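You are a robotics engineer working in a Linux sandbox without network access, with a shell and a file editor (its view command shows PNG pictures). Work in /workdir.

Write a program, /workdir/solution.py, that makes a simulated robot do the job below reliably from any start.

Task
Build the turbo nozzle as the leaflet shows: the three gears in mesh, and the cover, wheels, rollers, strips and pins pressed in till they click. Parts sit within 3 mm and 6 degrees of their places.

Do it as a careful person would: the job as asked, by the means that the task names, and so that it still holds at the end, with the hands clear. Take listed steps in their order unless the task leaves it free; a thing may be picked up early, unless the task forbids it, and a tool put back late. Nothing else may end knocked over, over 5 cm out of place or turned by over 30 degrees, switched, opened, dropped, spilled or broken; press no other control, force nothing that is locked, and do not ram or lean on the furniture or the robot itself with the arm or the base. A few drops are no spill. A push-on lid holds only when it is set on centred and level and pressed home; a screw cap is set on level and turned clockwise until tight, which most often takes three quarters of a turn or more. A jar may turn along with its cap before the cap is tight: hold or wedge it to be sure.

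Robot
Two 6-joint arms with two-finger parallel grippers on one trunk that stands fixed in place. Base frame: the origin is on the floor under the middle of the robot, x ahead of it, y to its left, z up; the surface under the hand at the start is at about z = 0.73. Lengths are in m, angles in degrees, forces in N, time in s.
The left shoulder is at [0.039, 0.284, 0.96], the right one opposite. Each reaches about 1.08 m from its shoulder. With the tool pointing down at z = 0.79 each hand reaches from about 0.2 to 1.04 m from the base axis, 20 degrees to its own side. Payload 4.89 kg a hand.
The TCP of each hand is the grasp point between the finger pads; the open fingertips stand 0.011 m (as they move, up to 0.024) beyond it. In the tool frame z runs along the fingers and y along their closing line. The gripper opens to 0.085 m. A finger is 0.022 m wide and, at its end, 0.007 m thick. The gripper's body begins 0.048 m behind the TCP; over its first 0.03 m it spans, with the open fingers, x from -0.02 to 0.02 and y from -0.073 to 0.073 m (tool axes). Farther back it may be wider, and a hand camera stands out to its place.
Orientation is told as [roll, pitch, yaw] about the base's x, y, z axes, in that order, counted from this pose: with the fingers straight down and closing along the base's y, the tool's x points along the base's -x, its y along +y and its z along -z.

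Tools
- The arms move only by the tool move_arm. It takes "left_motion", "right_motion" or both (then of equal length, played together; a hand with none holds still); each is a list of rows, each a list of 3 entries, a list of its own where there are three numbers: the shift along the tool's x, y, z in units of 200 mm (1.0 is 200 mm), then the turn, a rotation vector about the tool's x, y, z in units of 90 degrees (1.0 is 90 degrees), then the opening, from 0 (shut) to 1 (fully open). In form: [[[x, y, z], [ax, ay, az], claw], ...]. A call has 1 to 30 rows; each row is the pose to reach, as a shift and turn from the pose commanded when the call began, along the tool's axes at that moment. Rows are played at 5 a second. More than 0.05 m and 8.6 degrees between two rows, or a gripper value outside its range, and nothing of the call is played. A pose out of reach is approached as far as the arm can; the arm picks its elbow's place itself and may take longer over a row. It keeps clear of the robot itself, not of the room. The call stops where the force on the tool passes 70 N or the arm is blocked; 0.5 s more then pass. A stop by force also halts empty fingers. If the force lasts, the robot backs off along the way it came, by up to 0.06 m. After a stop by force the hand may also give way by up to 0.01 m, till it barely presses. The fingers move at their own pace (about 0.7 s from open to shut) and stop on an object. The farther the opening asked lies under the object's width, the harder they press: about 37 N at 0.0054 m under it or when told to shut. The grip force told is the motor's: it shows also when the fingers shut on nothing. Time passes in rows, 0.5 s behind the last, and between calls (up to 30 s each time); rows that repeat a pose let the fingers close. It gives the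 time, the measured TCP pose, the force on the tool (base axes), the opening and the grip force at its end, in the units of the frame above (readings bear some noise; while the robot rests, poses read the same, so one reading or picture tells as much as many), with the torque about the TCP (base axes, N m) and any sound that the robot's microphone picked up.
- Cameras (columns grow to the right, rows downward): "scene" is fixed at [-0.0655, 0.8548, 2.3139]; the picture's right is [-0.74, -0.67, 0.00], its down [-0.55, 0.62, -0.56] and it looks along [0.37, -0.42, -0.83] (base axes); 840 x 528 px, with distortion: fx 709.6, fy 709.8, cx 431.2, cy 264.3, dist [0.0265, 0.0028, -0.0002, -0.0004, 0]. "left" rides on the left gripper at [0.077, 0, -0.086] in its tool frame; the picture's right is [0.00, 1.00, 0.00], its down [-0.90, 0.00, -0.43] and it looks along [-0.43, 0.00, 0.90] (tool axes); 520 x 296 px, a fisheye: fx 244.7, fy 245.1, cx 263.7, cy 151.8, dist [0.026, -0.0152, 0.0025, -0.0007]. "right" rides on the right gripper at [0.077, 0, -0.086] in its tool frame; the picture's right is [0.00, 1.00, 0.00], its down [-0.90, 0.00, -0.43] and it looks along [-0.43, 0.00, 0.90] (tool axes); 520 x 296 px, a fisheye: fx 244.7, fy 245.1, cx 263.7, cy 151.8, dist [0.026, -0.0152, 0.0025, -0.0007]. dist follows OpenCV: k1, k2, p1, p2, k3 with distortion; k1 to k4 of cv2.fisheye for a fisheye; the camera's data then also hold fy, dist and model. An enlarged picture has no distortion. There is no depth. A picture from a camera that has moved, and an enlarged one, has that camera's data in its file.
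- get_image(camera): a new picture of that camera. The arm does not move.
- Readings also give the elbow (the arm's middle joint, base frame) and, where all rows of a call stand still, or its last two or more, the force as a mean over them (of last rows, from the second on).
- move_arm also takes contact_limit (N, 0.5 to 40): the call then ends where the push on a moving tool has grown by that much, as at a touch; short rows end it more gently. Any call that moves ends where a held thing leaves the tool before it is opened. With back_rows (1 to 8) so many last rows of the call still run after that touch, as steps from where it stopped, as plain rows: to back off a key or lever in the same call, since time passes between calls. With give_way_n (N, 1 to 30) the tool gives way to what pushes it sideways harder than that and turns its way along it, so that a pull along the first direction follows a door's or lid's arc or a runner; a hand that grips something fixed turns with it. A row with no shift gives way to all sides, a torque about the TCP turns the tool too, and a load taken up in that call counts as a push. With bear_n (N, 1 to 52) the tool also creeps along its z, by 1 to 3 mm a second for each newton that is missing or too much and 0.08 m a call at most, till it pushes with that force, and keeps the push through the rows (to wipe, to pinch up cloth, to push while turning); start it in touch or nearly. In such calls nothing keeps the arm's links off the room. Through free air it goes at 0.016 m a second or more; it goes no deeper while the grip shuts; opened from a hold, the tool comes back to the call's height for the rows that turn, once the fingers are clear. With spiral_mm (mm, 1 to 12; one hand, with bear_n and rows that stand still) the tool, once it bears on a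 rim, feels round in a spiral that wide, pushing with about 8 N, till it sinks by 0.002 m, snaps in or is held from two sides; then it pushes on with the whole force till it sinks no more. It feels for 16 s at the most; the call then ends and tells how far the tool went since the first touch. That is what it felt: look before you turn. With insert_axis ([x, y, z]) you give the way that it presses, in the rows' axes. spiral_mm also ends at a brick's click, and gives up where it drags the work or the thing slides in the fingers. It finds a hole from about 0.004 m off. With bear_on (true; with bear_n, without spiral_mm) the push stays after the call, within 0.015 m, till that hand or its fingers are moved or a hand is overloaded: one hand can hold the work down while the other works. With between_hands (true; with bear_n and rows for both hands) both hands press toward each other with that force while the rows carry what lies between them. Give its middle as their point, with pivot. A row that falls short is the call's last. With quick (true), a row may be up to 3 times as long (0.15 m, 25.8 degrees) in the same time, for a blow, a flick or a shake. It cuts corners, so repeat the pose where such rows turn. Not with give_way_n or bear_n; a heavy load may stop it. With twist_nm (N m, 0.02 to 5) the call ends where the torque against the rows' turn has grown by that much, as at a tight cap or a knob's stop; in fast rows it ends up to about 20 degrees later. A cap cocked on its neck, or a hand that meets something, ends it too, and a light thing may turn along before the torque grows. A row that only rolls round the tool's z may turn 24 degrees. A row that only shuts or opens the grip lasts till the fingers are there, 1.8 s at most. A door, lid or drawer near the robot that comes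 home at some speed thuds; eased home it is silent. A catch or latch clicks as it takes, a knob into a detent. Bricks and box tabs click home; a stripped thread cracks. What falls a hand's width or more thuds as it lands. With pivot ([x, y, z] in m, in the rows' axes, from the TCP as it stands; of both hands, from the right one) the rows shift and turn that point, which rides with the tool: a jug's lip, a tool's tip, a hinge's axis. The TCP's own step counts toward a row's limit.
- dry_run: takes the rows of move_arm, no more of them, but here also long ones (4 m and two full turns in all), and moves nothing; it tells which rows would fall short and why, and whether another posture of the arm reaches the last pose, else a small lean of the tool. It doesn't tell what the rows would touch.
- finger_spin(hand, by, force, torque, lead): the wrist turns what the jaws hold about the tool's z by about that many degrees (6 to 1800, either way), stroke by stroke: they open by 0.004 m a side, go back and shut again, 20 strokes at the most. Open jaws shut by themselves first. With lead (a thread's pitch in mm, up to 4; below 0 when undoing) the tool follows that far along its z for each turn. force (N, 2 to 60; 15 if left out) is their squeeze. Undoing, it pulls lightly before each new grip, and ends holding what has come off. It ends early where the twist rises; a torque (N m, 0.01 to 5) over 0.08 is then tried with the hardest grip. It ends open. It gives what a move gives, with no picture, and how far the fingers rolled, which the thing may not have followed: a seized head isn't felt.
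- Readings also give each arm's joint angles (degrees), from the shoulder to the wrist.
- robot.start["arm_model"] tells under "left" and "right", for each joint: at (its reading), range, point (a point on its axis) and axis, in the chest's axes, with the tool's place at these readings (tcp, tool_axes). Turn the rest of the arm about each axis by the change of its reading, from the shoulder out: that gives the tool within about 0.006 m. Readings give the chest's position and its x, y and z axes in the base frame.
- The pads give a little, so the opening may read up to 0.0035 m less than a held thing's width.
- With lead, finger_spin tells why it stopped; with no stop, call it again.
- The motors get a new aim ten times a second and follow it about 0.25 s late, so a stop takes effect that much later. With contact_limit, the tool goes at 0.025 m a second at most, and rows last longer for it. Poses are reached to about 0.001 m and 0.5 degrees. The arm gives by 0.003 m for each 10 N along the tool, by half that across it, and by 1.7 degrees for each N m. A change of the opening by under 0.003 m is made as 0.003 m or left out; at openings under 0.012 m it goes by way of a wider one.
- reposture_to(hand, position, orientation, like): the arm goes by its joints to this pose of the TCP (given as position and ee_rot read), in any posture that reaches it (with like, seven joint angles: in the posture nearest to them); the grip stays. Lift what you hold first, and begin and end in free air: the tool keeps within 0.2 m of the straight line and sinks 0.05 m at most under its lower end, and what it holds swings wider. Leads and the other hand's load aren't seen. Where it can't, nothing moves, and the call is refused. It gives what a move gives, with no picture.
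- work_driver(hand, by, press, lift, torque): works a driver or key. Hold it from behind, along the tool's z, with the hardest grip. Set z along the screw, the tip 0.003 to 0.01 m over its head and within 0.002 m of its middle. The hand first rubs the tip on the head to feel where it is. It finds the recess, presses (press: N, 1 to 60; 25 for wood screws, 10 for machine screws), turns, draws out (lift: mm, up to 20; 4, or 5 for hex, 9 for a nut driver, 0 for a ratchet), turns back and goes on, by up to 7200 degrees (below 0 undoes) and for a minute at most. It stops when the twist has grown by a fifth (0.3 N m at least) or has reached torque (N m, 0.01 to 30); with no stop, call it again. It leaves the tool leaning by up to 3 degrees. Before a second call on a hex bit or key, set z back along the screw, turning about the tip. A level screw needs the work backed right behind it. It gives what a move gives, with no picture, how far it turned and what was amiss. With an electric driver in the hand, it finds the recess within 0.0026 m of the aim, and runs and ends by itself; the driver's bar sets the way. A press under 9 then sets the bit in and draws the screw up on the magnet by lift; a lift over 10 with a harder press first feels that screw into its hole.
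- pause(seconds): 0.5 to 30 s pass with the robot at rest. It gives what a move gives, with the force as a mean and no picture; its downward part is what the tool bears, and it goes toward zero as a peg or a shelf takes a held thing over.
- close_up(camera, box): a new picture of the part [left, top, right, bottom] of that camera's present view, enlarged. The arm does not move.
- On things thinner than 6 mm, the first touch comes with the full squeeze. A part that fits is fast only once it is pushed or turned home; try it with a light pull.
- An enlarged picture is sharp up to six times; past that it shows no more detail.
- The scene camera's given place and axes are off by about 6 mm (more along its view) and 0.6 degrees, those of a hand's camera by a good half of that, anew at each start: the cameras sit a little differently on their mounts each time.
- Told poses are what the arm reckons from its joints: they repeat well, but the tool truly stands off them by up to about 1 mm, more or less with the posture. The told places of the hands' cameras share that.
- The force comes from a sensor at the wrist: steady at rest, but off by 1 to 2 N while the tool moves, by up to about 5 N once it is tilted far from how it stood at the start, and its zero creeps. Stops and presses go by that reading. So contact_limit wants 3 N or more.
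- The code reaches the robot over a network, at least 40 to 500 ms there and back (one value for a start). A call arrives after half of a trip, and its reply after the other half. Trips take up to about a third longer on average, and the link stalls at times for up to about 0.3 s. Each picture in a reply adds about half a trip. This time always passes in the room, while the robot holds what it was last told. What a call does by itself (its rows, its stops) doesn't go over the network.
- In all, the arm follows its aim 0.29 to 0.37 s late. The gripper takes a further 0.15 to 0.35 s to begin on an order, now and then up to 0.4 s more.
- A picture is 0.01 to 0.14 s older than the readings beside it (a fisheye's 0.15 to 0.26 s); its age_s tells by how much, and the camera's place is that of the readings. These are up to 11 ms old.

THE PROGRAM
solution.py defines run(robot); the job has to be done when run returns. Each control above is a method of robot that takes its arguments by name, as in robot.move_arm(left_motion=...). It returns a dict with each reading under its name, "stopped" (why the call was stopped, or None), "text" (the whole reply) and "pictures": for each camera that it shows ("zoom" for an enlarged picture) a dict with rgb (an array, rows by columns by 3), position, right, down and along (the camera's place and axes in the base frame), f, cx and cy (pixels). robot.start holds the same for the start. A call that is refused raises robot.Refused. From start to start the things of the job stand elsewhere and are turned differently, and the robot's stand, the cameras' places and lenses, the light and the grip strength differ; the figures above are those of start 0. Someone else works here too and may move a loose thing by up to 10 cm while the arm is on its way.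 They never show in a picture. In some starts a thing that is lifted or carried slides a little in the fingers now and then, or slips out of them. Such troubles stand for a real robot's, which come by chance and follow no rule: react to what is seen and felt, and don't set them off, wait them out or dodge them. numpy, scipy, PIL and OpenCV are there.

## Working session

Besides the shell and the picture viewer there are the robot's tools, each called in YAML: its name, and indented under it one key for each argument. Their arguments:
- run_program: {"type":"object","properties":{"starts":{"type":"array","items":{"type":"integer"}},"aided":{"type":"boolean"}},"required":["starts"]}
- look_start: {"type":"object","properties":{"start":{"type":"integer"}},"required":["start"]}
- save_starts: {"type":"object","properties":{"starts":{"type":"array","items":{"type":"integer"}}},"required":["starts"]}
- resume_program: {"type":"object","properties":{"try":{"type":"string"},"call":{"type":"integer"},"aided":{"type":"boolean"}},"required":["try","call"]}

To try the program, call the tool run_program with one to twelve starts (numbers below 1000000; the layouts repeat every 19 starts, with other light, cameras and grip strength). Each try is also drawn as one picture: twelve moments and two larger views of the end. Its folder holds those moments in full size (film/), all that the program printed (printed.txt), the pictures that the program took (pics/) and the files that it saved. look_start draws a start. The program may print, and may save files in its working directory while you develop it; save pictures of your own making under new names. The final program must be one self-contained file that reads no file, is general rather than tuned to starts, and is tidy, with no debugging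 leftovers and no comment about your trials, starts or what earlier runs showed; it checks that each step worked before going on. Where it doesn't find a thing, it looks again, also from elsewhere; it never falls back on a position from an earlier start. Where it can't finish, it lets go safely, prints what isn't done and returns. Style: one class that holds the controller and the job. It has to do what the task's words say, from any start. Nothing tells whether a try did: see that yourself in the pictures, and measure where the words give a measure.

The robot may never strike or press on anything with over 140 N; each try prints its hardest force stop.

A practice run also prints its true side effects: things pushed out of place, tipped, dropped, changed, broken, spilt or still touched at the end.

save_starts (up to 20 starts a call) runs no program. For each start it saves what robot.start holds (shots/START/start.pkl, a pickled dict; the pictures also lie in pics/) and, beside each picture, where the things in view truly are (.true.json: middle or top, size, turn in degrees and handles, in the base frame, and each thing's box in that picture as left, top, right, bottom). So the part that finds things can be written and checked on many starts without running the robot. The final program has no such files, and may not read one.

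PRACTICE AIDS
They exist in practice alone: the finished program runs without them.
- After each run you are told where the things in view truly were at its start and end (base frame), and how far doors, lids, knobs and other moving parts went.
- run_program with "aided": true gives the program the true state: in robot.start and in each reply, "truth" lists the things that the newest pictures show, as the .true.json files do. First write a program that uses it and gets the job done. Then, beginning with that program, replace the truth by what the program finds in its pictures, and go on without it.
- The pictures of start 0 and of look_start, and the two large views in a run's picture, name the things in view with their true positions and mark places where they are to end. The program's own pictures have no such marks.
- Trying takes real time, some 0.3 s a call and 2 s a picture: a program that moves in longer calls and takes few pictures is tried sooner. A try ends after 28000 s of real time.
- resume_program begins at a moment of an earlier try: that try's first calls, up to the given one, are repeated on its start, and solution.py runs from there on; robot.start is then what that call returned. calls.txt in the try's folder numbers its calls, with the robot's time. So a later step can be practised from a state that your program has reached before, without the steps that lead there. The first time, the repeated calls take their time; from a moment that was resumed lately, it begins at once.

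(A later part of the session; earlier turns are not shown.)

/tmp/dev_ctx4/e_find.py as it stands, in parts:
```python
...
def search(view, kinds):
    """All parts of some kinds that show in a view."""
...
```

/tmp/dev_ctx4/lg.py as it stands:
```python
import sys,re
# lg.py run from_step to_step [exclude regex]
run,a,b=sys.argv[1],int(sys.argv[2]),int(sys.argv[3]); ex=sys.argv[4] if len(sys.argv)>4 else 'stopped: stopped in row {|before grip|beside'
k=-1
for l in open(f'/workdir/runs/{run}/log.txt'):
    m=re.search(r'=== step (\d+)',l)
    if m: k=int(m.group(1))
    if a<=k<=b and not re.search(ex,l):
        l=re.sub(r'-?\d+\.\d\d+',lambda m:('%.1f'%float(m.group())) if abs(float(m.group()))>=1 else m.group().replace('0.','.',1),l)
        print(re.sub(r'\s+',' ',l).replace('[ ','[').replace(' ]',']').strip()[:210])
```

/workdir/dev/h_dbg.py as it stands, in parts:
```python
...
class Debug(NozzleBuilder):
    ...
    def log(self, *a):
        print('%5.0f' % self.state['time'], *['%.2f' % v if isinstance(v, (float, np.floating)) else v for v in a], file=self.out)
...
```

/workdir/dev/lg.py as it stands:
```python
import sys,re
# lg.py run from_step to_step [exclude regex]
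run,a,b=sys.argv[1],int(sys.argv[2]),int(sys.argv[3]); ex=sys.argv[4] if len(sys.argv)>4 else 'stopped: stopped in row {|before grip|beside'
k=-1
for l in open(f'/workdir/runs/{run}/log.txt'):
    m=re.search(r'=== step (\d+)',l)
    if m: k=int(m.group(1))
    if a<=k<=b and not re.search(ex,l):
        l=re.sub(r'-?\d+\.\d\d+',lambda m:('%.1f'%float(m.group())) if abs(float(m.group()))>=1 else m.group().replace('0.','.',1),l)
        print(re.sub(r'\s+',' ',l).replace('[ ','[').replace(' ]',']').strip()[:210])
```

run_program:
  starts: [38,39,40,41,42,43,44,45]

```text
start 38: the program ran to its end; ended at 506 s after 218 calls; force stops 0; side effects: none; picture: runs/016_start38/film.png
truly, at the start (base frame, m): white bearing block middle [0.587, 0.433, 0.759], turned -54.0 degrees; white bearing block middle [0.504, 0.358, 0.747], turned -161.0 degrees; brush roll middle [0.925, 0.405, 0.746], turned -78.0 degrees; idler gear middle [0.654, 0.344, 0.755], turned 116.0 degrees; yellow turbine middle [0.69, 0.247, 0.764], turned -90.0 degrees; nozzle sole middle [0.77, -0.195, 0.755], turned -90.0 degrees; large rear wheel middle [0.782, 0.006, 0.753], turned -157.0 degrees; small blue roller middle [0.64, -0.136, 0.751], turned 40.0 degrees; bristle strip middle [0.499, -0.011, 0.743], turned -125.0 degrees; red lock pin middle [0.491, -0.165, 0.746], turned 169.0 degrees; large rear wheel middle [0.661, -0.24, 0.753], turned -157.0 degrees; small blue roller middle [0.599, -0.217, 0.751], turned 95.0 degrees; bristle strip middle [0.582, -0.337, 0.748], turned 94.0 degrees; red lock pin middle [0.649, -0.344, 0.751], turned 58.0 degrees; clear turbine cover middle [0.511, 0.261, 0.755], turned 167.0 degrees; nozzle housing middle [0.639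, 0.04, 0.763], turned -90.0 degrees
truly, at the end (base frame, m): white bearing block middle [0.591, -0.057, 0.763], turned -90.0 degrees; white bearing block middle [0.591, 0.137, 0.763], turned -90.0 degrees; brush roll middle [0.925, 0.405, 0.746], turned -78.0 degrees; idler gear middle [0.692, 0.408, 0.751], turned 95.0 degrees; yellow turbine middle [0.69, 0.247, 0.764], turned -90.0 degrees; nozzle sole middle [0.77, -0.195, 0.755], turned -90.0 degrees; large rear wheel middle [0.782, 0.006, 0.753], turned -155.0 degrees; small blue roller middle [0.64, -0.136, 0.751], turned 40.0 degrees; bristle strip middle [0.499, -0.011, 0.743], turned -125.0 degrees; red lock pin middle [0.491, -0.165, 0.746], turned 169.0 degrees; large rear wheel middle [0.661, -0.24, 0.753], turned -155.0 degrees; small blue roller middle [0.599, -0.217, 0.751], turned 95.0 degrees; bristle strip middle [0.582, -0.337, 0.748], turned 94.0 degrees; red lock pin middle [0.649, -0.344, 0.751], turned 58.0 degrees; clear turbine cover middle [0.511, 0.261, 0.755], turned 167.0 degrees
Not built in: idler gear, turbine, brush roll, cover, roller, roller, bristle strip, bristle strip, wheel, wheel, sole, lock pin, lock pin.

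start 39: the program ran to its end; ended at 1115 s after 531 calls; force stops 0; side effects: none; picture: runs/016_start39/film.png
truly, at the start (base frame, m): white bearing block middle [0.523, 0.379, 0.759], turned 115.0 degrees; white bearing block middle [0.556, 0.316, 0.759], turned -7.0 degrees; brush roll middle [0.77, 0.26, 0.761], turned -90.0 degrees; idler gear middle [0.719, 0.335, 0.755], turned -19.0 degrees; yellow turbine middle [0.69, 0.198, 0.764], turned -90.0 degrees; nozzle sole middle [0.77, -0.245, 0.755], turned -90.0 degrees; large rear wheel middle [0.778, -0.019, 0.753], turned -83.0 degrees; small blue roller middle [0.66, -0.208, 0.751], turned 60.0 degrees; bristle strip middle [0.528, -0.246, 0.748], turned -166.0 degrees; red lock pin middle [0.704, -0.405, 0.751], turned 29.0 degrees; large rear wheel middle [0.708, -0.309, 0.753], turned -83.0 degrees; small blue roller middle [0.601, -0.18, 0.751], turned 107.0 degrees; bristle strip middle [0.597, -0.435, 0.742], turned -41.0 degrees; red lock pin middle [0.632, -0.329, 0.751], turned -137.0 degrees; clear turbine cover middle [0.502, 0.22, 0.754], turned 29.0 degrees; nozzle housing middle [0.639, -0.01, 0.763], turned -90.0 degrees
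truly, at the end (base frame, m): white bearing block middle [0.592, 0.087, 0.763], turned 90.0 degrees; white bearing block middle [0.592, -0.107, 0.763], turned -90.0 degrees; brush roll middle [0.591, -0.01, 0.768], turned -90.0 degrees; idler gear middle [0.623, -0.044, 0.768], turned -90.0 degrees; yellow turbine middle [0.644, -0.017, 0.768], turned -90.0 degrees; nozzle sole middle [0.59, -0.01, 0.784], turned 90.0 degrees; large rear wheel middle [0.662, 0.078, 0.77], turned -90.0 degrees; small blue roller middle [0.553, -0.09, 0.779], turned -90.0 degrees; bristle strip middle [0.628, 0.082, 0.771], turned 90.0 degrees; red lock pin middle [0.704, -0.405, 0.751], turned 29.0 degrees; large rear wheel middle [0.662, -0.098, 0.77], turned -90.0 degrees; small blue roller middle [0.553, 0.07, 0.779], turned -90.0 degrees; bristle strip middle [0.628, -0.102, 0.771], turned 90.0 degrees; red lock pin middle [0.632, -0.329, 0.751], turned -138.0 degrees; clear turbine cover middle [0.647, -0.01, 0.777], turned -90.0 degrees
Not built in: sole, lock pin, lock pin.

start 40: the program ran to its end; ended at 998 s after 478 calls; force stops 0; side effects: none; picture: runs/016_start40/film.png
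truly, at the start (base frame, m): white bearing block middle [0.578, 0.285, 0.759], turned -73.0 degrees; white bearing block middle [0.592, 0.358, 0.747], turned -37.0 degrees; brush roll middle [0.72, 0.21, 0.761], turned -90.0 degrees; idler gear middle [0.633, 0.305, 0.755], turned -25.0 degrees; yellow turbine middle [0.598, 0.13, 0.762], turned 163.0 degrees; nozzle sole middle [0.72, -0.295, 0.755], turned -90.0 degrees; large rear wheel middle [0.609, -0.266, 0.753], turned 179.0 degrees; small blue roller middle [0.733, -0.099, 0.751], turned 97.0 degrees; bristle strip middle [0.46, -0.231, 0.747], turned 148.0 degrees; red lock pin middle [0.703, -0.464, 0.751], turned 16.0 degrees; large rear wheel middle [0.534, -0.301, 0.753], turned 179.0 degrees; small blue roller middle [0.442, -0.303, 0.739], turned 76.0 degrees; bristle strip middle [0.427, -0.46, 0.736], turned -103.0 degrees; red lock pin middle [0.808, -0.384, 0.739], turned -90.0 degrees; clear turbine cover middle [0.502, 0.151, 0.758], turned -113.0 degrees; nozzle housing middle [0.589, -0.06, 0.763], turned -90.0 degrees
truly, at the end (base frame, m): white bearing block middle [0.542, -0.156, 0.763], turned -90.0 degrees; white bearing block middle [0.542, 0.038, 0.763], turned -89.0 degrees; brush roll middle [0.542, -0.059, 0.768], turned -90.0 degrees; idler gear middle [0.573, -0.093, 0.768], turned -90.0 degrees; yellow turbine middle [0.594, -0.067, 0.768], turned -90.0 degrees; nozzle sole middle [0.54, -0.06, 0.784], turned 90.0 degrees; large rear wheel middle [0.612, -0.147, 0.77], turned -90.0 degrees; small blue roller middle [0.503, 0.021, 0.779], turned 90.0 degrees; bristle strip middle [0.578, -0.151, 0.771], turned 90.0 degrees; red lock pin middle [0.704, -0.464, 0.751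], turned 16.0 degrees; large rear wheel middle [0.612, 0.029, 0.77], turned -90.0 degrees; small blue roller middle [0.503, -0.139, 0.779], turned -90.0 degrees; bristle strip middle [0.578, 0.033, 0.771], turned -90.0 degrees; red lock pin middle [0.808, -0.384, 0.739], turned -90.0 degrees; clear turbine cover middle [0.597, -0.059, 0.777], turned -90.0 degrees
Not built in: sole, lock pin, lock pin.

start 41: the program ran to its end; ended at 919 s after 451 calls; force stops 0; side effects: none; picture: runs/016_start41/film.png
truly, at the start (base frame, m): white bearing block middle [0.451, 0.127, 0.747], turned 92.0 degrees; white bearing block middle [0.441, 0.195, 0.736], turned 7.0 degrees; brush roll middle [0.72, 0.21, 0.761], turned -90.0 degrees; idler gear middle [0.616, 0.28, 0.755], turned -84.0 degrees; yellow turbine middle [0.64, 0.147, 0.764], turned -90.0 degrees; nozzle sole middle [0.711, -0.37, 0.755], turned -85.0 degrees; large rear wheel middle [0.749, -0.123, 0.753], turned -142.0 degrees; small blue roller middle [0.594, -0.232, 0.751], turned -91.0 degrees; bristle strip middle [0.471, -0.278, 0.748], turned -124.0 degrees; red lock pin middle [0.531, -0.265, 0.751], turned -129.0 degrees; large rear wheel middle [0.595, -0.375, 0.753], turned -142.0 degrees; small blue roller middle [0.608, -0.29, 0.751], turned 106.0 degrees; bristle strip middle [0.479, -0.456, 0.748], turned -12.0 degrees; red lock pin middle [0.599, -0.481, 0.739], turned -71.0 degrees; clear turbine cover middle [0.482, 0.268, 0.758], turned -118.0 degrees; nozzle housing middle [0.589, -0.06, 0.763], turned -90.0 degrees
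truly, at the end (base frame, m): white bearing block middle [0.541, -0.157, 0.763], turned 90.0 degrees; white bearing block middle [0.54, 0.038, 0.763], turned 90.0 degrees; brush roll middle [0.541, -0.059, 0.768], turned -90.0 degrees; idler gear middle [0.572, -0.094, 0.768], turned -90.0 degrees; yellow turbine middle [0.593, -0.067, 0.768], turned -89.0 degrees; nozzle sole middle [0.539, -0.06, 0.783], turned 90.0 degrees; large rear wheel middle [0.61, 0.029, 0.77], turned -89.0 degrees; small blue roller middle [0.502, -0.14, 0.779], turned -90.0 degrees; bristle strip middle [0.577, -0.151, 0.771], turned -90.0 degrees; red lock pin middle [0.532, -0.264, 0.751], turned -129.0 degrees; large rear wheel middle [0.611, -0.147, 0.77], turned -90.0 degrees; small blue roller middle [0.502, 0.02, 0.779], turned 89.0 degrees; bristle strip middle [0.576, 0.033, 0.771], turned 90.0 degrees; red lock pin middle [0.599, -0.481, 0.739], turned -71.0 degrees; clear turbine cover middle [0.596, -0.059, 0.777], turned -90.0 degrees
Not built in: sole, lock pin, lock pin.

start 42: the program ran to its end; ended at 1423 s after 582 calls; force stops 0; side effects: none; picture: runs/016_start42/film.png
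truly, at the start (base frame, m): white bearing block middle [0.562, 0.176, 0.759], turned -151.0 degrees; white bearing block middle [0.583, 0.407, 0.747], turned -25.0 degrees; brush roll middle [0.766, 0.28, 0.757], turned -179.0 degrees; idler gear middle [0.407, 0.027, 0.739], turned 17.0 degrees; yellow turbine middle [0.64, 0.197, 0.764], turned -90.0 degrees; nozzle sole middle [0.72, -0.245, 0.755], turned -90.0 degrees; large rear wheel middle [0.614, -0.188, 0.753], turned -5.0 degrees; small blue roller middle [0.729, 0.089, 0.751], turned -10.0 degrees; bristle strip middle [0.521, -0.219, 0.748], turned -78.0 degrees; red lock pin middle [0.61, -0.274, 0.751], turned 144.0 degrees; large rear wheel middle [0.59, -0.399, 0.753], turned -5.0 degrees; small blue roller middle [0.663, -0.301, 0.751], turned -175.0 degrees; bristle strip middle [0.396, -0.348, 0.736], turned -7.0 degrees; red lock pin middle [0.46, -0.217, 0.743], turned -162.0 degrees; clear turbine cover middle [0.547, 0.262, 0.758], turned 47.0 degrees; nozzle housing middle [0.589, -0.01, 0.763], turned -90.0 degrees
truly, at the end (base frame, m): white bearing block middle [0.543, -0.107, 0.763], turned -90.0 degrees; white bearing block middle [0.543, 0.087, 0.763], turned -90.0 degrees; brush roll middle [0.542, -0.01, 0.768], turned -90.0 degrees; idler gear middle [0.574, -0.044, 0.768], turned -90.0 degrees; yellow turbine middle [0.595, -0.018, 0.768], turned -89.0 degrees; nozzle sole middle [0.543, -0.01, 0.773], turned -90.0 degrees; large rear wheel middle [0.613, 0.078, 0.77], turned -90.0 degrees; small blue roller middle [0.504, -0.09, 0.779], turned -90.0 degrees; bristle strip middle [0.579, -0.102, 0.771], turned 90.0 degrees; red lock pin middle [0.543, 0.112, 0.767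], turned 52.0 degrees; large rear wheel middle [0.613, -0.098, 0.77], turned -90.0 degrees; small blue roller middle [0.504, 0.07, 0.779], turned -90.0 degrees; bristle strip middle [0.579, 0.082, 0.771], turned -90.0 degrees; red lock pin middle [0.543, -0.132, 0.767], turned -131.0 degrees; clear turbine cover middle [0.598, -0.01, 0.777], turned -90.0 degrees
The turbo nozzle is built.

start 43: the program ran to its end; ended at 744 s after 383 calls; force stops 0; side effects: none; picture: runs/016_start43/film.png
truly, at the start (base frame, m): white bearing block middle [0.577, 0.411, 0.759], turned -2.0 degrees; white bearing block middle [0.616, 0.401, 0.759], turned 140.0 degrees; brush roll middle [0.82, 0.31, 0.761], turned -90.0 degrees; idler gear middle [0.556, 0.106, 0.743], turned -151.0 degrees; yellow turbine middle [0.74, 0.248, 0.764], turned -90.0 degrees; nozzle sole middle [0.82, -0.195, 0.755], turned -90.0 degrees; large rear wheel middle [0.74, -0.16, 0.763], turned -90.0 degrees; small blue roller middle [0.685, -0.16, 0.751], turned 14.0 degrees; bristle strip middle [0.603, -0.175, 0.759], turned -90.0 degrees; red lock pin middle [0.714, -0.207, 0.751], turned -18.0 degrees; large rear wheel middle [0.703, -0.307, 0.753], turned -160.0 degrees; small blue roller middle [0.67, -0.23, 0.754], turned -90.0 degrees; bristle strip middle [0.566, -0.304, 0.748], turned -57.0 degrees; red lock pin middle [0.541, -0.152, 0.746], turned -176.0 degrees; clear turbine cover middle [0.533, 0.263, 0.754], turned -57.0 degrees; nozzle housing middle [0.689, 0.04, 0.763], turned -90.0 degrees
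truly, at the end (base frame, m): white bearing block middle [0.64, 0.137, 0.763], turned -90.0 degrees; white bearing block middle [0.642, -0.057, 0.763], turned 91.0 degrees; brush roll middle [0.641, 0.04, 0.768], turned -89.0 degrees; idler gear middle [0.672, 0.006, 0.768], turned -90.0 degrees; yellow turbine middle [0.693, 0.032, 0.768], turned -90.0 degrees; nozzle sole middle [0.64, 0.039, 0.773], turned -90.0 degrees; large rear wheel middle [0.711, -0.048, 0.77], turned -90.0 degrees; small blue roller middle [0.601, 0.119, 0.779], turned -89.0 degrees; bristle strip middle [0.677, -0.052, 0.771], turned -89.0 degrees; red lock pin middle [0.642, -0.082, 0.767], turned -85.0 degrees; large rear wheel middle [0.71, 0.128, 0.77], turned 91.0 degrees; small blue roller middle [0.602, -0.041, 0.779], turned -90.0 degrees; bristle strip middle [0.676, 0.132, 0.771], turned 91.0 degrees; red lock pin middle [0.64, 0.162, 0.767], turned 54.0 degrees; clear turbine cover middle [0.696, 0.04, 0.777], turned -90.0 degrees
The turbo nozzle is built.

start 44: the program ran to its end; ended at 906 s after 419 calls; force stops 0; side effects: none; picture: runs/016_start44/film.png
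truly, at the start (base frame, m): white bearing block middle [0.588, 0.306, 0.759], turned 100.0 degrees; white bearing block middle [0.687, 0.239, 0.759], turned -45.0 degrees; brush roll middle [0.82, 0.21, 0.761], turned -90.0 degrees; idler gear middle [0.787, 0.452, 0.743], turned 1.0 degrees; yellow turbine middle [0.71, 0.135, 0.762], turned 84.0 degrees; nozzle sole middle [0.82, -0.295, 0.755], turned -90.0 degrees; large rear wheel middle [0.829, -0.122, 0.753], turned -90.0 degrees; small blue roller middle [0.67, -0.26, 0.754], turned -90.0 degrees; bristle strip middle [0.706, -0.332, 0.748], turned 103.0 degrees; red lock pin middle [0.77, -0.394, 0.751], turned 77.0 degrees; large rear wheel middle [0.717, -0.48, 0.741], turned -34.0 degrees; small blue roller middle [0.767, -0.442, 0.751], turned -90.0 degrees; bristle strip middle [0.628, -0.457, 0.748], turned 116.0 degrees; red lock pin middle [0.641, -0.321, 0.751], turned 132.0 degrees; clear turbine cover middle [0.58, 0.157, 0.756], turned 24.0 degrees; nozzle housing middle [0.689, -0.06, 0.763], turned -90.0 degrees
truly, at the end (base frame, m): white bearing block middle [0.642, -0.157, 0.763], turned 90.0 degrees; white bearing block middle [0.642, 0.038, 0.763], turned -90.0 degrees; brush roll middle [0.642, -0.06, 0.768], turned -90.0 degrees; idler gear middle [0.673, -0.094, 0.768], turned -90.0 degrees; yellow turbine middle [0.695, -0.068, 0.768], turned -90.0 degrees; nozzle sole middle [0.643, -0.06, 0.773], turned -90.0 degrees; large rear wheel middle [0.712, -0.148, 0.77], turned 90.0 degrees; small blue roller middle [0.603, 0.02, 0.779], turned -90.0 degrees; bristle strip middle [0.678, -0.152, 0.771], turned 90.0 degrees; red lock pin middle [0.642, -0.182, 0.767], turned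 -94.0 degrees; large rear wheel middle [0.713, 0.028, 0.77], turned 90.0 degrees; small blue roller middle [0.603, -0.14, 0.779], turned 89.0 degrees; bristle strip middle [0.679, 0.032, 0.771], turned 90.0 degrees; red lock pin middle [0.643, 0.062, 0.767], turned 110.0 degrees; clear turbine cover middle [0.697, -0.06, 0.777], turned -90.0 degrees
The turbo nozzle is built.

start 45: the program ran to its end; ended at 838 s after 439 calls; force stops 0; side effects: none; picture: runs/016_start45/film.png
truly, at the start (base frame, m): white bearing block middle [0.602, 0.236, 0.759], turned -12.0 degrees; white bearing block middle [0.474, 0.345, 0.743], turned 87.0 degrees; brush roll middle [0.825, 0.34, 0.756], turned -20.0 degrees; idler gear middle [0.68, 0.406, 0.755], turned 141.0 degrees; yellow turbine middle [0.69, 0.248, 0.764], turned -90.0 degrees; nozzle sole middle [0.77, -0.195, 0.755], turned -90.0 degrees; large rear wheel middle [0.69, -0.16, 0.763], turned -90.0 degrees; small blue roller middle [0.769, -0.006, 0.751], turned -63.0 degrees; bristle strip middle [0.619, -0.264, 0.748], turned -10.0 degrees; red lock pin middle [0.704, -0.334, 0.751], turned 12.0 degrees; large rear wheel middle [0.499, -0.119, 0.742], turned -180.0 degrees; small blue roller middle [0.477, -0.018, 0.739], turned 178.0 degrees; bristle strip middle [0.599, -0.365, 0.746], turned -164.0 degrees; red lock pin middle [0.645, -0.221, 0.751], turned 40.0 degrees; clear turbine cover middle [0.502, 0.425, 0.754], turned -151.0 degrees; nozzle housing middle [0.639, 0.04, 0.763], turned -90.0 degrees
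truly, at the end (base frame, m): white bearing block middle [0.59, -0.055, 0.763], turned -90.0 degrees; white bearing block middle [0.592, 0.138, 0.763], turned 90.0 degrees; brush roll middle [0.59, 0.042, 0.768], turned -90.0 degrees; idler gear middle [0.622, 0.007, 0.768], turned 89.0 degrees; yellow turbine middle [0.643, 0.033, 0.768], turned -90.0 degrees; nozzle sole middle [0.592, 0.042, 0.773], turned -91.0 degrees; large rear wheel middle [0.661, -0.047, 0.77], turned -90.0 degrees; small blue roller middle [0.552, -0.038, 0.779], turned -90.0 degrees; bristle strip middle [0.627, -0.051, 0.771], turned -90.0 degrees; red lock pin middle [0.592, 0.164, 0.767], turned 124.0 degrees; large rear wheel middle [0.662, 0.129, 0.77], turned -90.0 degrees; small blue roller middle [0.553, 0.122, 0.779], turned -90.0 degrees; bristle strip middle [0.628, 0.133, 0.771], turned 90.0 degrees; red lock pin middle [0.59, -0.081, 0.767], turned -114.0 degrees; clear turbine cover middle [0.646, 0.041, 0.777], turned -91.0 degrees
The turbo nozzle is built.
```

```bash
cd /workdir; python3 dev/lg.py 016_start39 12 12 | head -34; echo; python3 dev/lg.py 016_start40 12 12 | head -14; echo; python3 dev/lg.py 016_start43 12 12; echo;  python3 dev/lg.py 016_start38 2 2 | head -24
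```

```text
917 === step 12 sole call 443 real 2191 cpu 98
923 inspect sole -> sole [179.0 -235.0 11.5] [.01 0. 1.] 1.1 .85 .56 -.42 pic 143
923 plan right final c8.7 w13 7/ 0> 8/ 0 open 25 20 to [0. 0. 29.3] tip [-21.5 3.0 10.9] pic 143
938 gripped 13 12.7 44.9 [1.4 .21 -.24] [-.36 .34 -.29 -.05 -.13 -.04]
940 in hand [.12 -.01 -0.8 -0. -.26 .05] .86 291 pic 145
950 in hand [-.17 -.82 .23 -.66 .31 -.13] .86 300 pic 146
950 housing here [3.0 .13 .05 -0. .01 .09] .56 496
954 touch [-1.9 .09 9.5 0.2 .26 .03] F [1.7 0.2 1.4] at w 0.0
956 lifted [-1.8 .19 32.2 0.3 .26 .03] F [1.3 0.5 0.] at w 0.0
958 LOST sole [-21.7 6.0 95.6] .00
968 scan [-21.7 6.0] [] pic 147
976 scan [200.9 -240.3] [] pic 148
980 scan [20 0] [] pic 149
988 scan [200 130] [] pic 150
996 scan [200 -130] [] pic 151
1004 scan [200 400] [] pic 152
1010 scan [200 -400] [] pic 153
1016 scan [-70 400] [] pic 154
1021 scan [-70 -400] [] pic 155
1027 scan [-70 130] [] pic 156
1034 scan [-70 -130] [] pic 157
1042 scan [190 265] [] pic 158
1049 scan [190 -265] [] pic 159
1056 scan [20 265] [] pic 160
1062 scan [20 -265] [] pic 161
1070 scan [300 380] [] pic 162
1077 scan [300 -380] [] pic 163
1085 scan [-200 110] [] pic 164
1092 scan [-200 -110] [] pic 165
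1097 scan [-200 380] [] pic 166
1101 scan [-200 -380] [] pic 167
1106 scan [60 520] [] pic 168
1112 scan [60 -520] [] pic 169
1112 === step 12 None call 530 real 2502 cpu 109

804 === step 12 sole call 390 real 1843 cpu 88
811 inspect sole -> sole [178.6 -235.0 12.0] [0. 0. 1.] 1.1 .83 .58 .27 pic 129
811 plan right final c8.7 w13 7/ 0> 8/ 0 open 25 20 to [0. 0. 29.3] tip [-21.5 3.0 10.9] pic 129
825 gripped 13 12.9 36.1 [.19 .29 -.87] [-0.1 .39 .29 -.24 -0.1 -0.2]
826 in hand [-.51 -.15 -.22 .02 -.01 -.17] .78 304 pic 131
837 in hand [.74 1.0 .65 .38 -0.3 -.02] .80 324 pic 132
837 housing here [.01 .76 -.13 0. .01 .07] .56 481
841 touch [-.74 .29 10.6 -.13 .31 -.04] F [-0.5 0. 1.] at w 0.0
843 lifted [-.84 .19 32.2 -.13 .31 -.04] F [0.3 -0.4 0.4] at w 0.0
844 LOST sole [-21.1 7.3 97.4] .00
855 scan [-21.1 7.3] [] pic 133
862 scan [200.6 -242.6] [] pic 134
866 scan [20 0] [] pic 135
874 scan [200 130] [] pic 136

586 === step 12 sole call 307 real 1499 cpu 75
592 inspect sole -> sole [177.9 -235.4 12.4] [-.01 -0. 1.] 1.1 .85 .54 .50 pic 104
592 plan right final c8.3 w13 8/ 0> 8/ 0 open 25 20 to [0. 0. 29.3] tip [-21.5 3.0 10.9] pic 104
604 gripped 13 12.8 38.9 [.79 .32 .41] [.13 .05 .51 -.19 -.08 .03]
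606 in hand [.04 .69 -.22 0.7 -0.4 .03] .83 338 pic 106
611 in hand [.16 -.11 -0.1 -0.2 .07 .04] .84 326 pic 107
611 housing here [-.93 0.6 .32 .03 .01 .12] .61 484
618 touch [.15 .23 .53 -0.3 .18 -.18] F [-0.2 0. 1.5] at w 12.8
620 housing here [-0.9 .63 -0.3 .02 .02 .05] .62 493
620 seated [-0.1 .01 .59 -.04 .05 .22] .88 410 off .80 pic 108

168 === step 2 idler gear call 80 real 406 cpu 28
176 inspect idler gear -> idler gear [64.2 303.7 11.8] [.21 -0. .98] .72 .57 .40 .63 pic 34
176 plan left final c1.3 w8 0/ 0> 0/ 0 open 20 15 to [30.6 -34. 25.] tip [0. 0. 6.5] pic 34
188 inspect idler gear -> bearing block [55.6 295.2 16.5] [.01 -.09 -1.] -.44 .01 .00 -.16 pic 37
195 inspect idler gear -> idler gear [342.7 333.5 9.0] [-0.2 .13 .97] .27 .40 .21 9.4 pic 39
200 scan [337.6 328.5] [] pic 40
204 scan [64.2 303.7] [] pic 41
212 scan [20 0] [] pic 42
221 scan [200 130] [] pic 43
230 scan [200 -130] [('idler gear', [159.0, -185.0, 11.0], np.float64(.68)), ('idler gear', [159.0, -290.0, 11.0], np.float64(.73)), ('idler gear', [203.0, -293.0, 11.0], np.float64(.71)), ('idler gear', [203.0
238 scan [200 400] [('idler gear', [349.0, 331.0, -1.0], np.float64(.67))] pic 45
245 inspect idler gear -> idler gear [342.9 333.7 8.9] [.51 .14 .85] .35 .37 .28 9.2 pic 47
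250 scan [348.9 330.8] [] pic 48
259 scan [20 0] [('idler gear', [161.0, -188.0, 11.0], np.float64(.68))] pic 49
268 scan [200 130] [] pic 50
277 scan [200 -130] [('idler gear', [158.0, -137.0, 11.0], np.float64(.63)), ('idler gear', [203.0, -292.0, 11.0], np.float64(.67)), ('idler gear', [203.0, -185.0, 11.0], np.float64(.72)), ('idler gear', [159.0
286 scan [200 400] [('idler gear', [349.0, 331.0, -1.0], np.float64(.63))] pic 52
292 inspect idler gear -> idler gear [342.7 333.6 9.0] [-.03 .14 .99] .26 .38 .22 9.2 pic 54
297 scan [348.6 330.8] [] pic 55
306 scan [20 0] [] pic 56
315 scan [200 130] [('idler gear', [336.0, 334.0, -1.0], np.float64(0.8))] pic 57
322 inspect idler gear -> idler gear [341.7 332.9 8.0] [-.03 0.1 .99] .29 .40 .23 8.2 pic 59
326 scan [335.8 334.2] [] pic 60
336 scan [20 0] [] pic 61
```

```bash
cd /workdir; ls runs/016_start39/film | head -20; python3 - <<'EOF'
import cv2,numpy as np
ims=[cv2.imread(f) for f in ('runs/016_start39/v/146_align.jpg','runs/016_start40/v/132_align.jpg','runs/016_start43/v/107_align.jpg')]
a=[cv2.resize(i,(520,520)) for i in ims]
b=[cv2.imread(f) for f in ('runs/016_start39/v/147.png','runs/016_start40/v/133.png')]
b=[cv2.resize(i[120:400,120:400],(520,520),interpolation=cv2.INTER_CUBIC) for i in b]+[cv2.resize(cv2.imread('runs/016_start43/v/108.png'),(520,520))]
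b=[(255*(i/255.)**.65).astype(np.uint8) for i in b]
print(ims[0].shape,cv2.imread('runs/016_start39/v/147.png').shape)
cv2.imwrite('pics/m.png',np.vstack([np.hstack(a),np.hstack(b)]))
EOF
grep -A12 "step 12 sole" runs/016_start41/log.txt | cut -c1-170; grep -A12 "step 12 sole" runs/016_start40/log.txt | grep stopped | cut -c1-200
```

```text
00_0s.png
01_42s.png
02_84s.png
03_122s.png
04_178s.png
05_250s.png
06_348s.png
07_498s.png
08_692s.png
09_816s.png
10_957s.png
11_1115s.png
(520, 520, 3) (520, 520, 3)
  732 === step 12 sole call 363 real 1746 cpu 80
  738 inspect sole -> sole [ 169.32 -309.99   12.2 ] [-0. -0.  1.] 1.12 0.85 0.54 0.49 pic 122
  738 plan right final c8.3 w13   8/ 0>  8/ 0 open 25 20 to [ 0.   0.  29.3] tip [-21.5    2.98  10.88] pic 122
  747 before grip [ 0.68 -1.53 -0.39  0.19 -0.37 -0.1 ] 0.91 325
  752 gripped 13 12.80 37.70 [-0.35 -0.79  0.67] [ 0.06 -0.41 -0.3   0.17  0.11  0.04]
  753 in hand [ 0.05 -0.15 -0.44  0.45 -0.2   0.07] 0.88 293 pic 124
  763 in hand [ 1.03  1.27  0.37  0.95 -0.29  0.21] 0.87 353 pic 125
  763 housing here [-1.54  0.26  0.01  0.02  0.01  0.23] 0.65 473
  767       stopped: stopped in row {'contact_limit': 5} [ 0.65  0.28  4.14  0.14  0.25 -0.31]
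  767 touch [-0.55  0.28 10.64  0.14  0.25 -0.31] F [-0.9  0.3  0.6] at  w 0.0
  769    lifted [-1.35  0.08 32.54  0.14  0.25 -0.31] F [-0.9 -0.3 -0.5] at  w 0.0
  770 LOST sole [-22.36   8.19  96.74] 0.00
  781 scan [-22.36   8.19] [] pic 126
  841       stopped: stopped in row {'contact_limit': 5} [ 0.46  0.29  4.09 -0.13  0.31 -0.04]
```

View /workdir/pics/m.png

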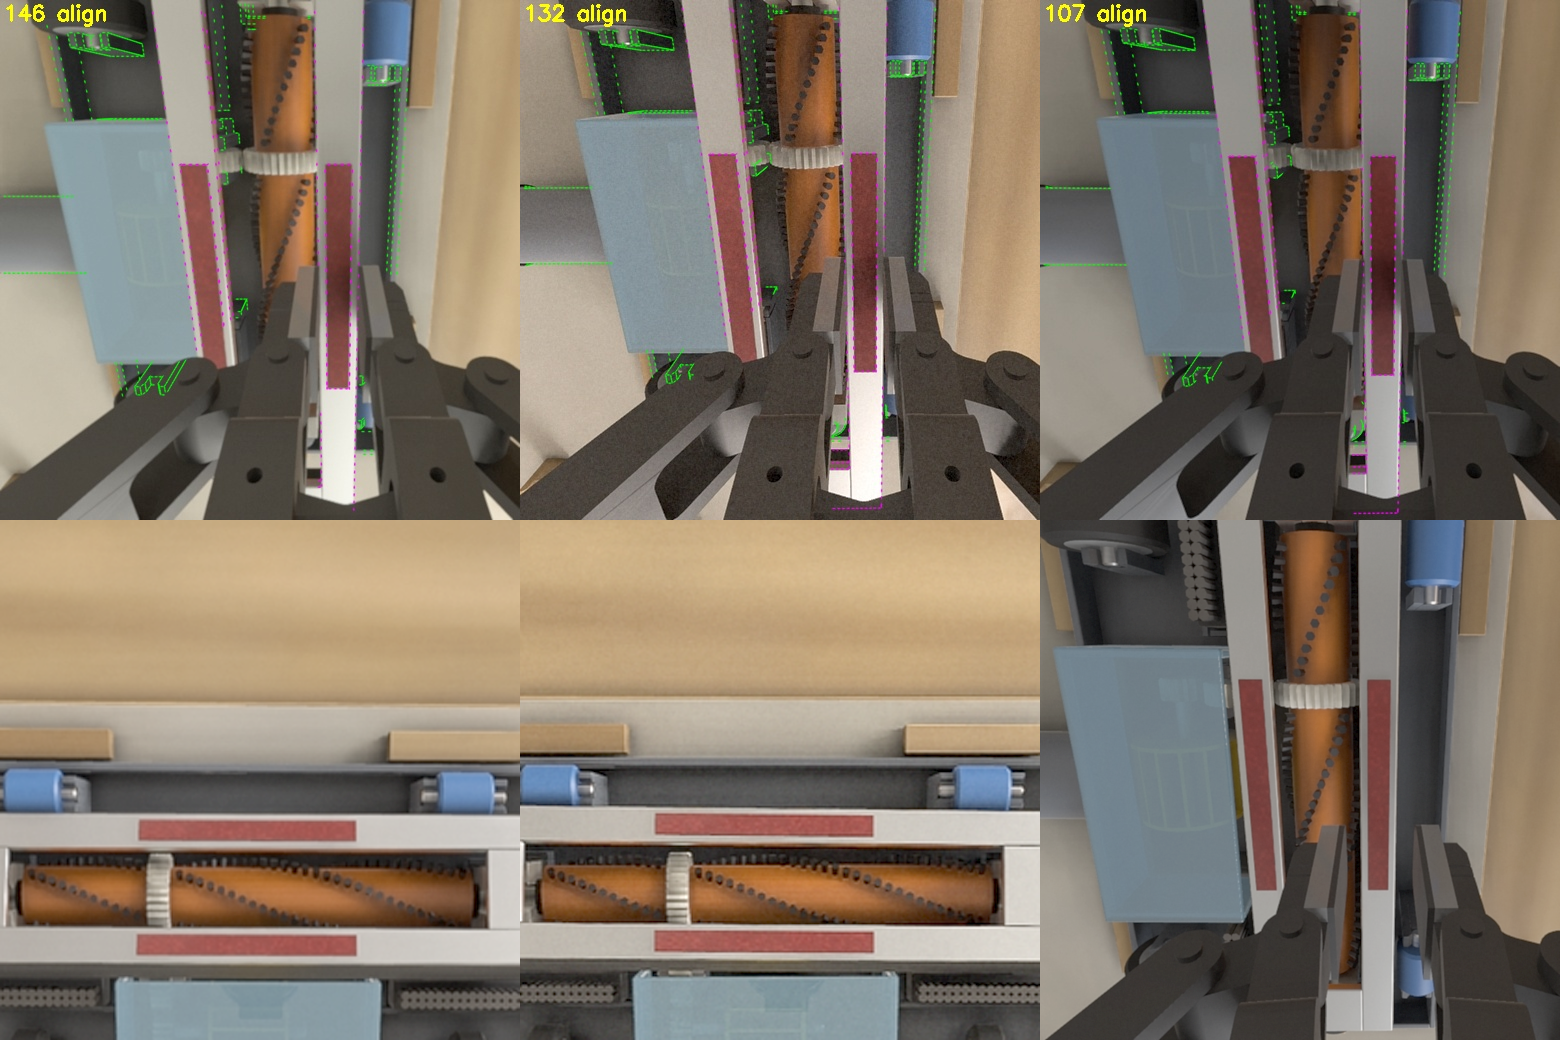

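```bash
cd /workdir; python3 - <<'EOF'
import cv2,numpy as np,json,glob
r='runs/016_start38/v/'
ims=[cv2.imread(r+f) for f in ('033_inspect.jpg','035_pregrip.jpg','036.png','041.png','045.png','044.png')]
cv2.imwrite('pics/m.png',np.vstack([np.hstack(ims[:3]),np.hstack(ims[3:])]))
ys=[]
for s in sorted(glob.glob('shots/*'),key=lambda s:int(s.split('/')[1])):
    for f in glob.glob(s+'/pics/*scene*.true.json'):
        d=json.load(open(f)); d=d if isinstance(d,list) else d.get('things',d)
        ys+=[(s[6:],t.get('turn',t.get('turn_deg',t.get('turned')))) for t in d if 'sole' in json.dumps(t)[:60]]
print(ys); print(json.dumps(d[5])[:300])
EOF
```

```text
[('0', None), ('1', None), ('2', None), ('3', None), ('4', None), ('5', None), ('6', None), ('7', None), ('8', None), ('9', None), ('10', None), ('11', None), ('12', None), ('13', None), ('14', None), ('15', None), ('16', None), ('17', None), ('18', None)]
{"name": "nozzle sole", "centre": [0.87, -0.295, 0.755], "size": [0.269, 0.056, 0.026], "yaw": -90.0, "tilt": 0, "foot_top_z": [0.742, 0.768], "box": [432, 71, 539, 157]}
```

View /workdir/pics/m.png

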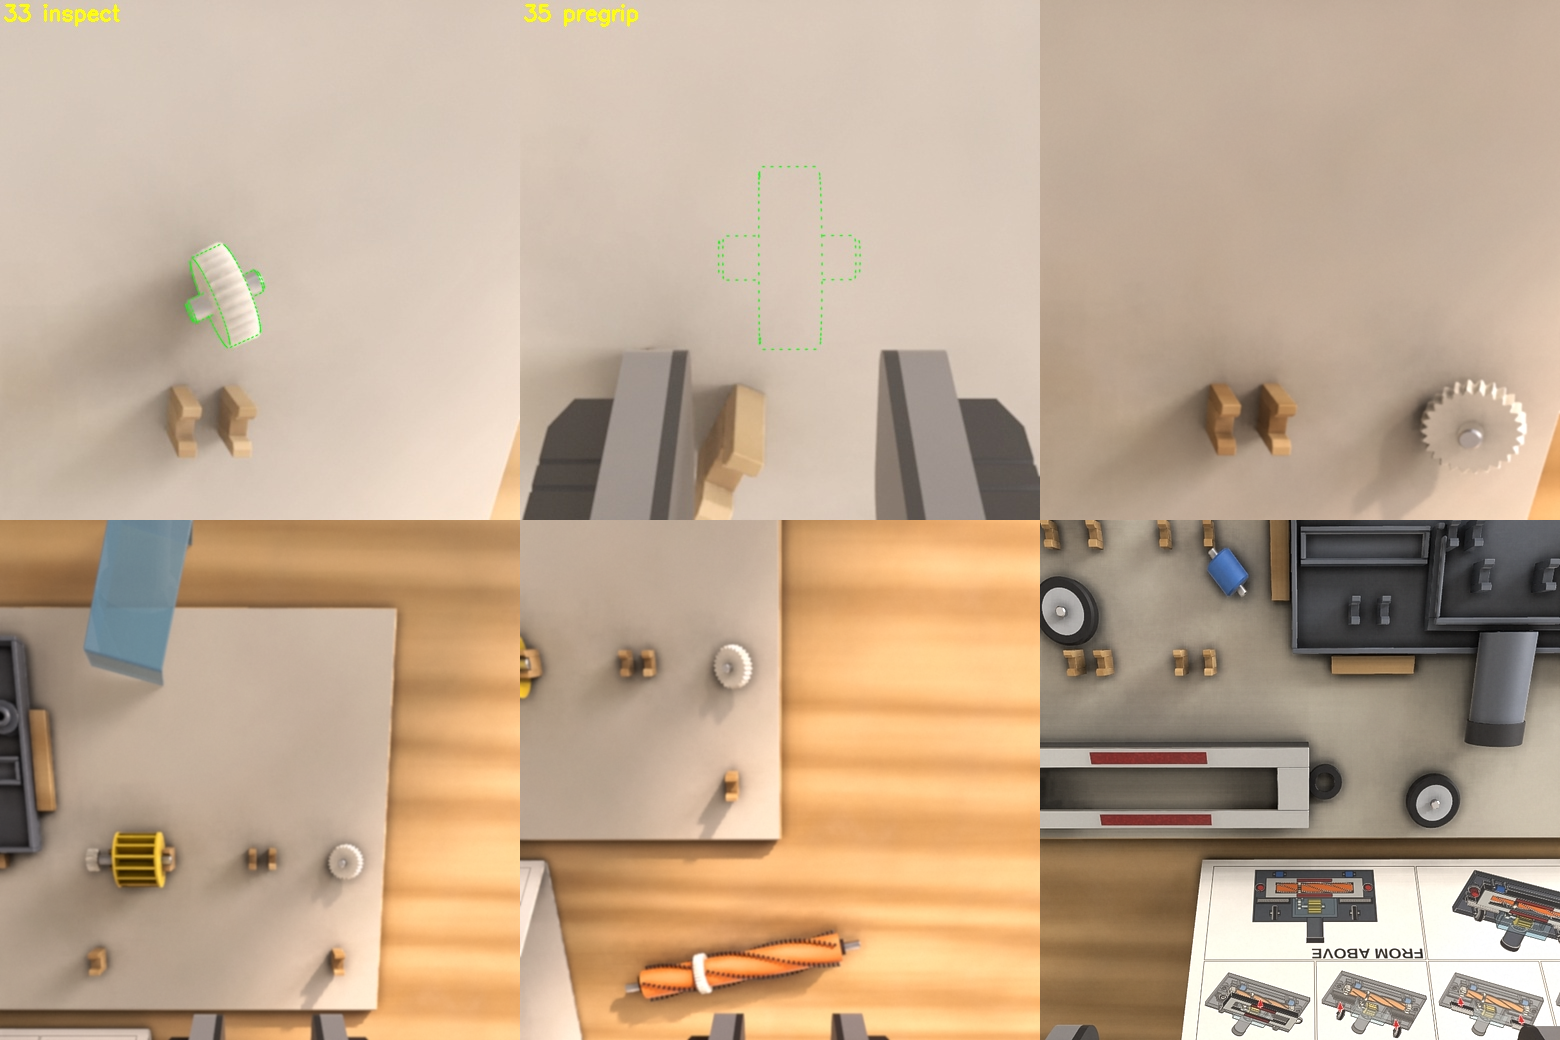

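```bash
cd /workdir; cat > dev/st.py <<'EOF'
import sys,re,glob,collections
import numpy as np
runs=sorted(sum((glob.glob(f'/workdir/runs/{p}*') for p in sys.argv[1].split(',')),[]))
ins=collections.defaultdict(list); ev=collections.defaultdict(list); hand=collections.defaultdict(list); seat=collections.defaultdict(list)
for r in runs:
    step=None; row=collections.OrderedDict()
    for l in open(r+'/log.txt'):
        m=re.search(r'=== step (\d+) (.*?) call',l)
        if m: step=int(m.group(1)); kind=m.group(2); row[step]=''; continue
        if step is None: continue
        m=re.search(r'inspect (.*) -> (.*?) \[.*\] (\S+) (\S+) (\S+) (\S+) pic',l)
        if m:
            ins[m.group(2)].append(float(m.group(3)))
            if float(m.group(3))<0.62: row[step]+='?'
        m=re.search(r'in hand \[.*\] (\S+)',l)
        if m: hand[kind].append(float(m.group(1)))
        m=re.search(r'seated \[.*\] (\S+) \d+ off (\S+)',l)
        if m: seat[kind].append('%s/%s'%(m.group(1)[1:],m.group(2)[:3]))
        for key,c in (('VIA','v'),('final','F'),('leaned','l'),('felt','s'),('lifted','^'),('LOST','L'),('LAY','A'),('left the tool','D'),(' scan ','.'),('NONE','N'),('NOT CLEAR','C'),('REFUSED','R'),('short','h'),('slip?','~'),('push 32','2'),('push 40','4'),('blocked','B')):
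            if key in l: row[step]+=c
        m=re.search(r'before grip \[.*\] (\S+)',l)
        if m and float(m.group(1))<0.48: row[step]+='m'
    print(r.split('start')[-1],' '.join('%d:%s'%(k,re.sub(r'\.{4,}','…',v)[:40]) for k,v in row.items() if v not in ('F','vF','')))
if len(sys.argv)>2:
    for k,v in ins.items(): print('inspect',k,np.round(np.percentile([x for x in v if x>0.62] or [0],(0,10,50)),2),'hand',np.round(np.percentile(hand[k] or [0],(0,10,50)),2),'seat',' '.join(sorted(seat[k])[:9]))
EOF
python3 dev/st.py 016 all
```

```text
38 
39 3:Fl^l^l^ 5:Fl^l2 8:vF~~ 9:vvvvvvF~
40 5:F2 8:vvvvF
41 2:Fl 5:?.F 8:v~F~l
42 2:F~hl 4:Fhl^l^hl^l^~l^s^~s^A~F 5:F24^~CADL.F24^~CAF24^24^~CAF 8:v~F~ 9:vF~
43 8:vF~~ 9:F~~
44 3:F~ 8:vF~
45 1:Fhl 2:F~ 6:Fm?F~l^~hl 7:..F 8:vF~
inspect bearing block [0.95 0.97 1.08] hand [0.73 0.77 0.84] seat .76/1.0 .81/0.6 .82/0.6 .83/0.4 .83/1.2 .83/2.0 .84/0.9 .84/1.2 .85/1.0
inspect idler gear [0.72 0.76 0.88] hand [0.65 0.72 0.8 ] seat .69/1.3 .79/1.2 .80/1.0 .80/1.1 .82/0.9 .84/0.8 .87/1.1
inspect turbine [0.93 0.94 0.99] hand [0.62 0.7  0.78] seat .74/0.9 .80/1.0 .82/0.5 .82/0.5 .82/0.6 .83/0.5 .87/0.8
inspect brush roll [0.95 0.96 1.  ] hand [0.46 0.5  0.56] seat .61/1.2 .64/1.1 .65/1.0 .67/1.5 .67/1.5 .69/1.1 .69/1.7
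inspect cover [1.12 1.13 1.2 ] hand [0.47 0.63 0.73] seat .75/0.5 .81/0.5 .82/0.7 .85/1.1 .87/0.5 .89/1.3 .91/1.0
inspect roller [0.94 0.98 1.02] hand [0.55 0.67 0.78] seat .65/0.9 .69/2.0 .72/0.9 .72/1.0 .73/1.8 .73/1.8 .73/1.9 .75/1.4 .76/2.0
inspect bristle strip [0.89 0.98 1.06] hand [0.54 0.6  0.67] seat .57/1.3 .58/6.8 .60/2.0 .60/3.6 .63/2.0 .65/1.8 .66/1.1 .67/1.9 .68/1.6
inspect wheel [1.01 1.12 1.21] hand [0.55 0.75 0.83] seat .63/0.2 .69/0.3 .72/0.2 .75/0.1 .76/0.3 .76/0.4 .77/0.2 .77/0.3 .77/0.5
inspect sole [1.12 1.12 1.14] hand [0.78 0.79 0.85] seat .85/1.4 .88/0.8 .89/0.9 .89/1.0
inspect lock pin [1.07 1.11 1.17] hand [0.75 0.76 0.82] seat .70/1.8 .78/0.9 .79/1.7 .80/1.2 .81/1.2 .83/0.7 .83/1.3 .89/1.4
```

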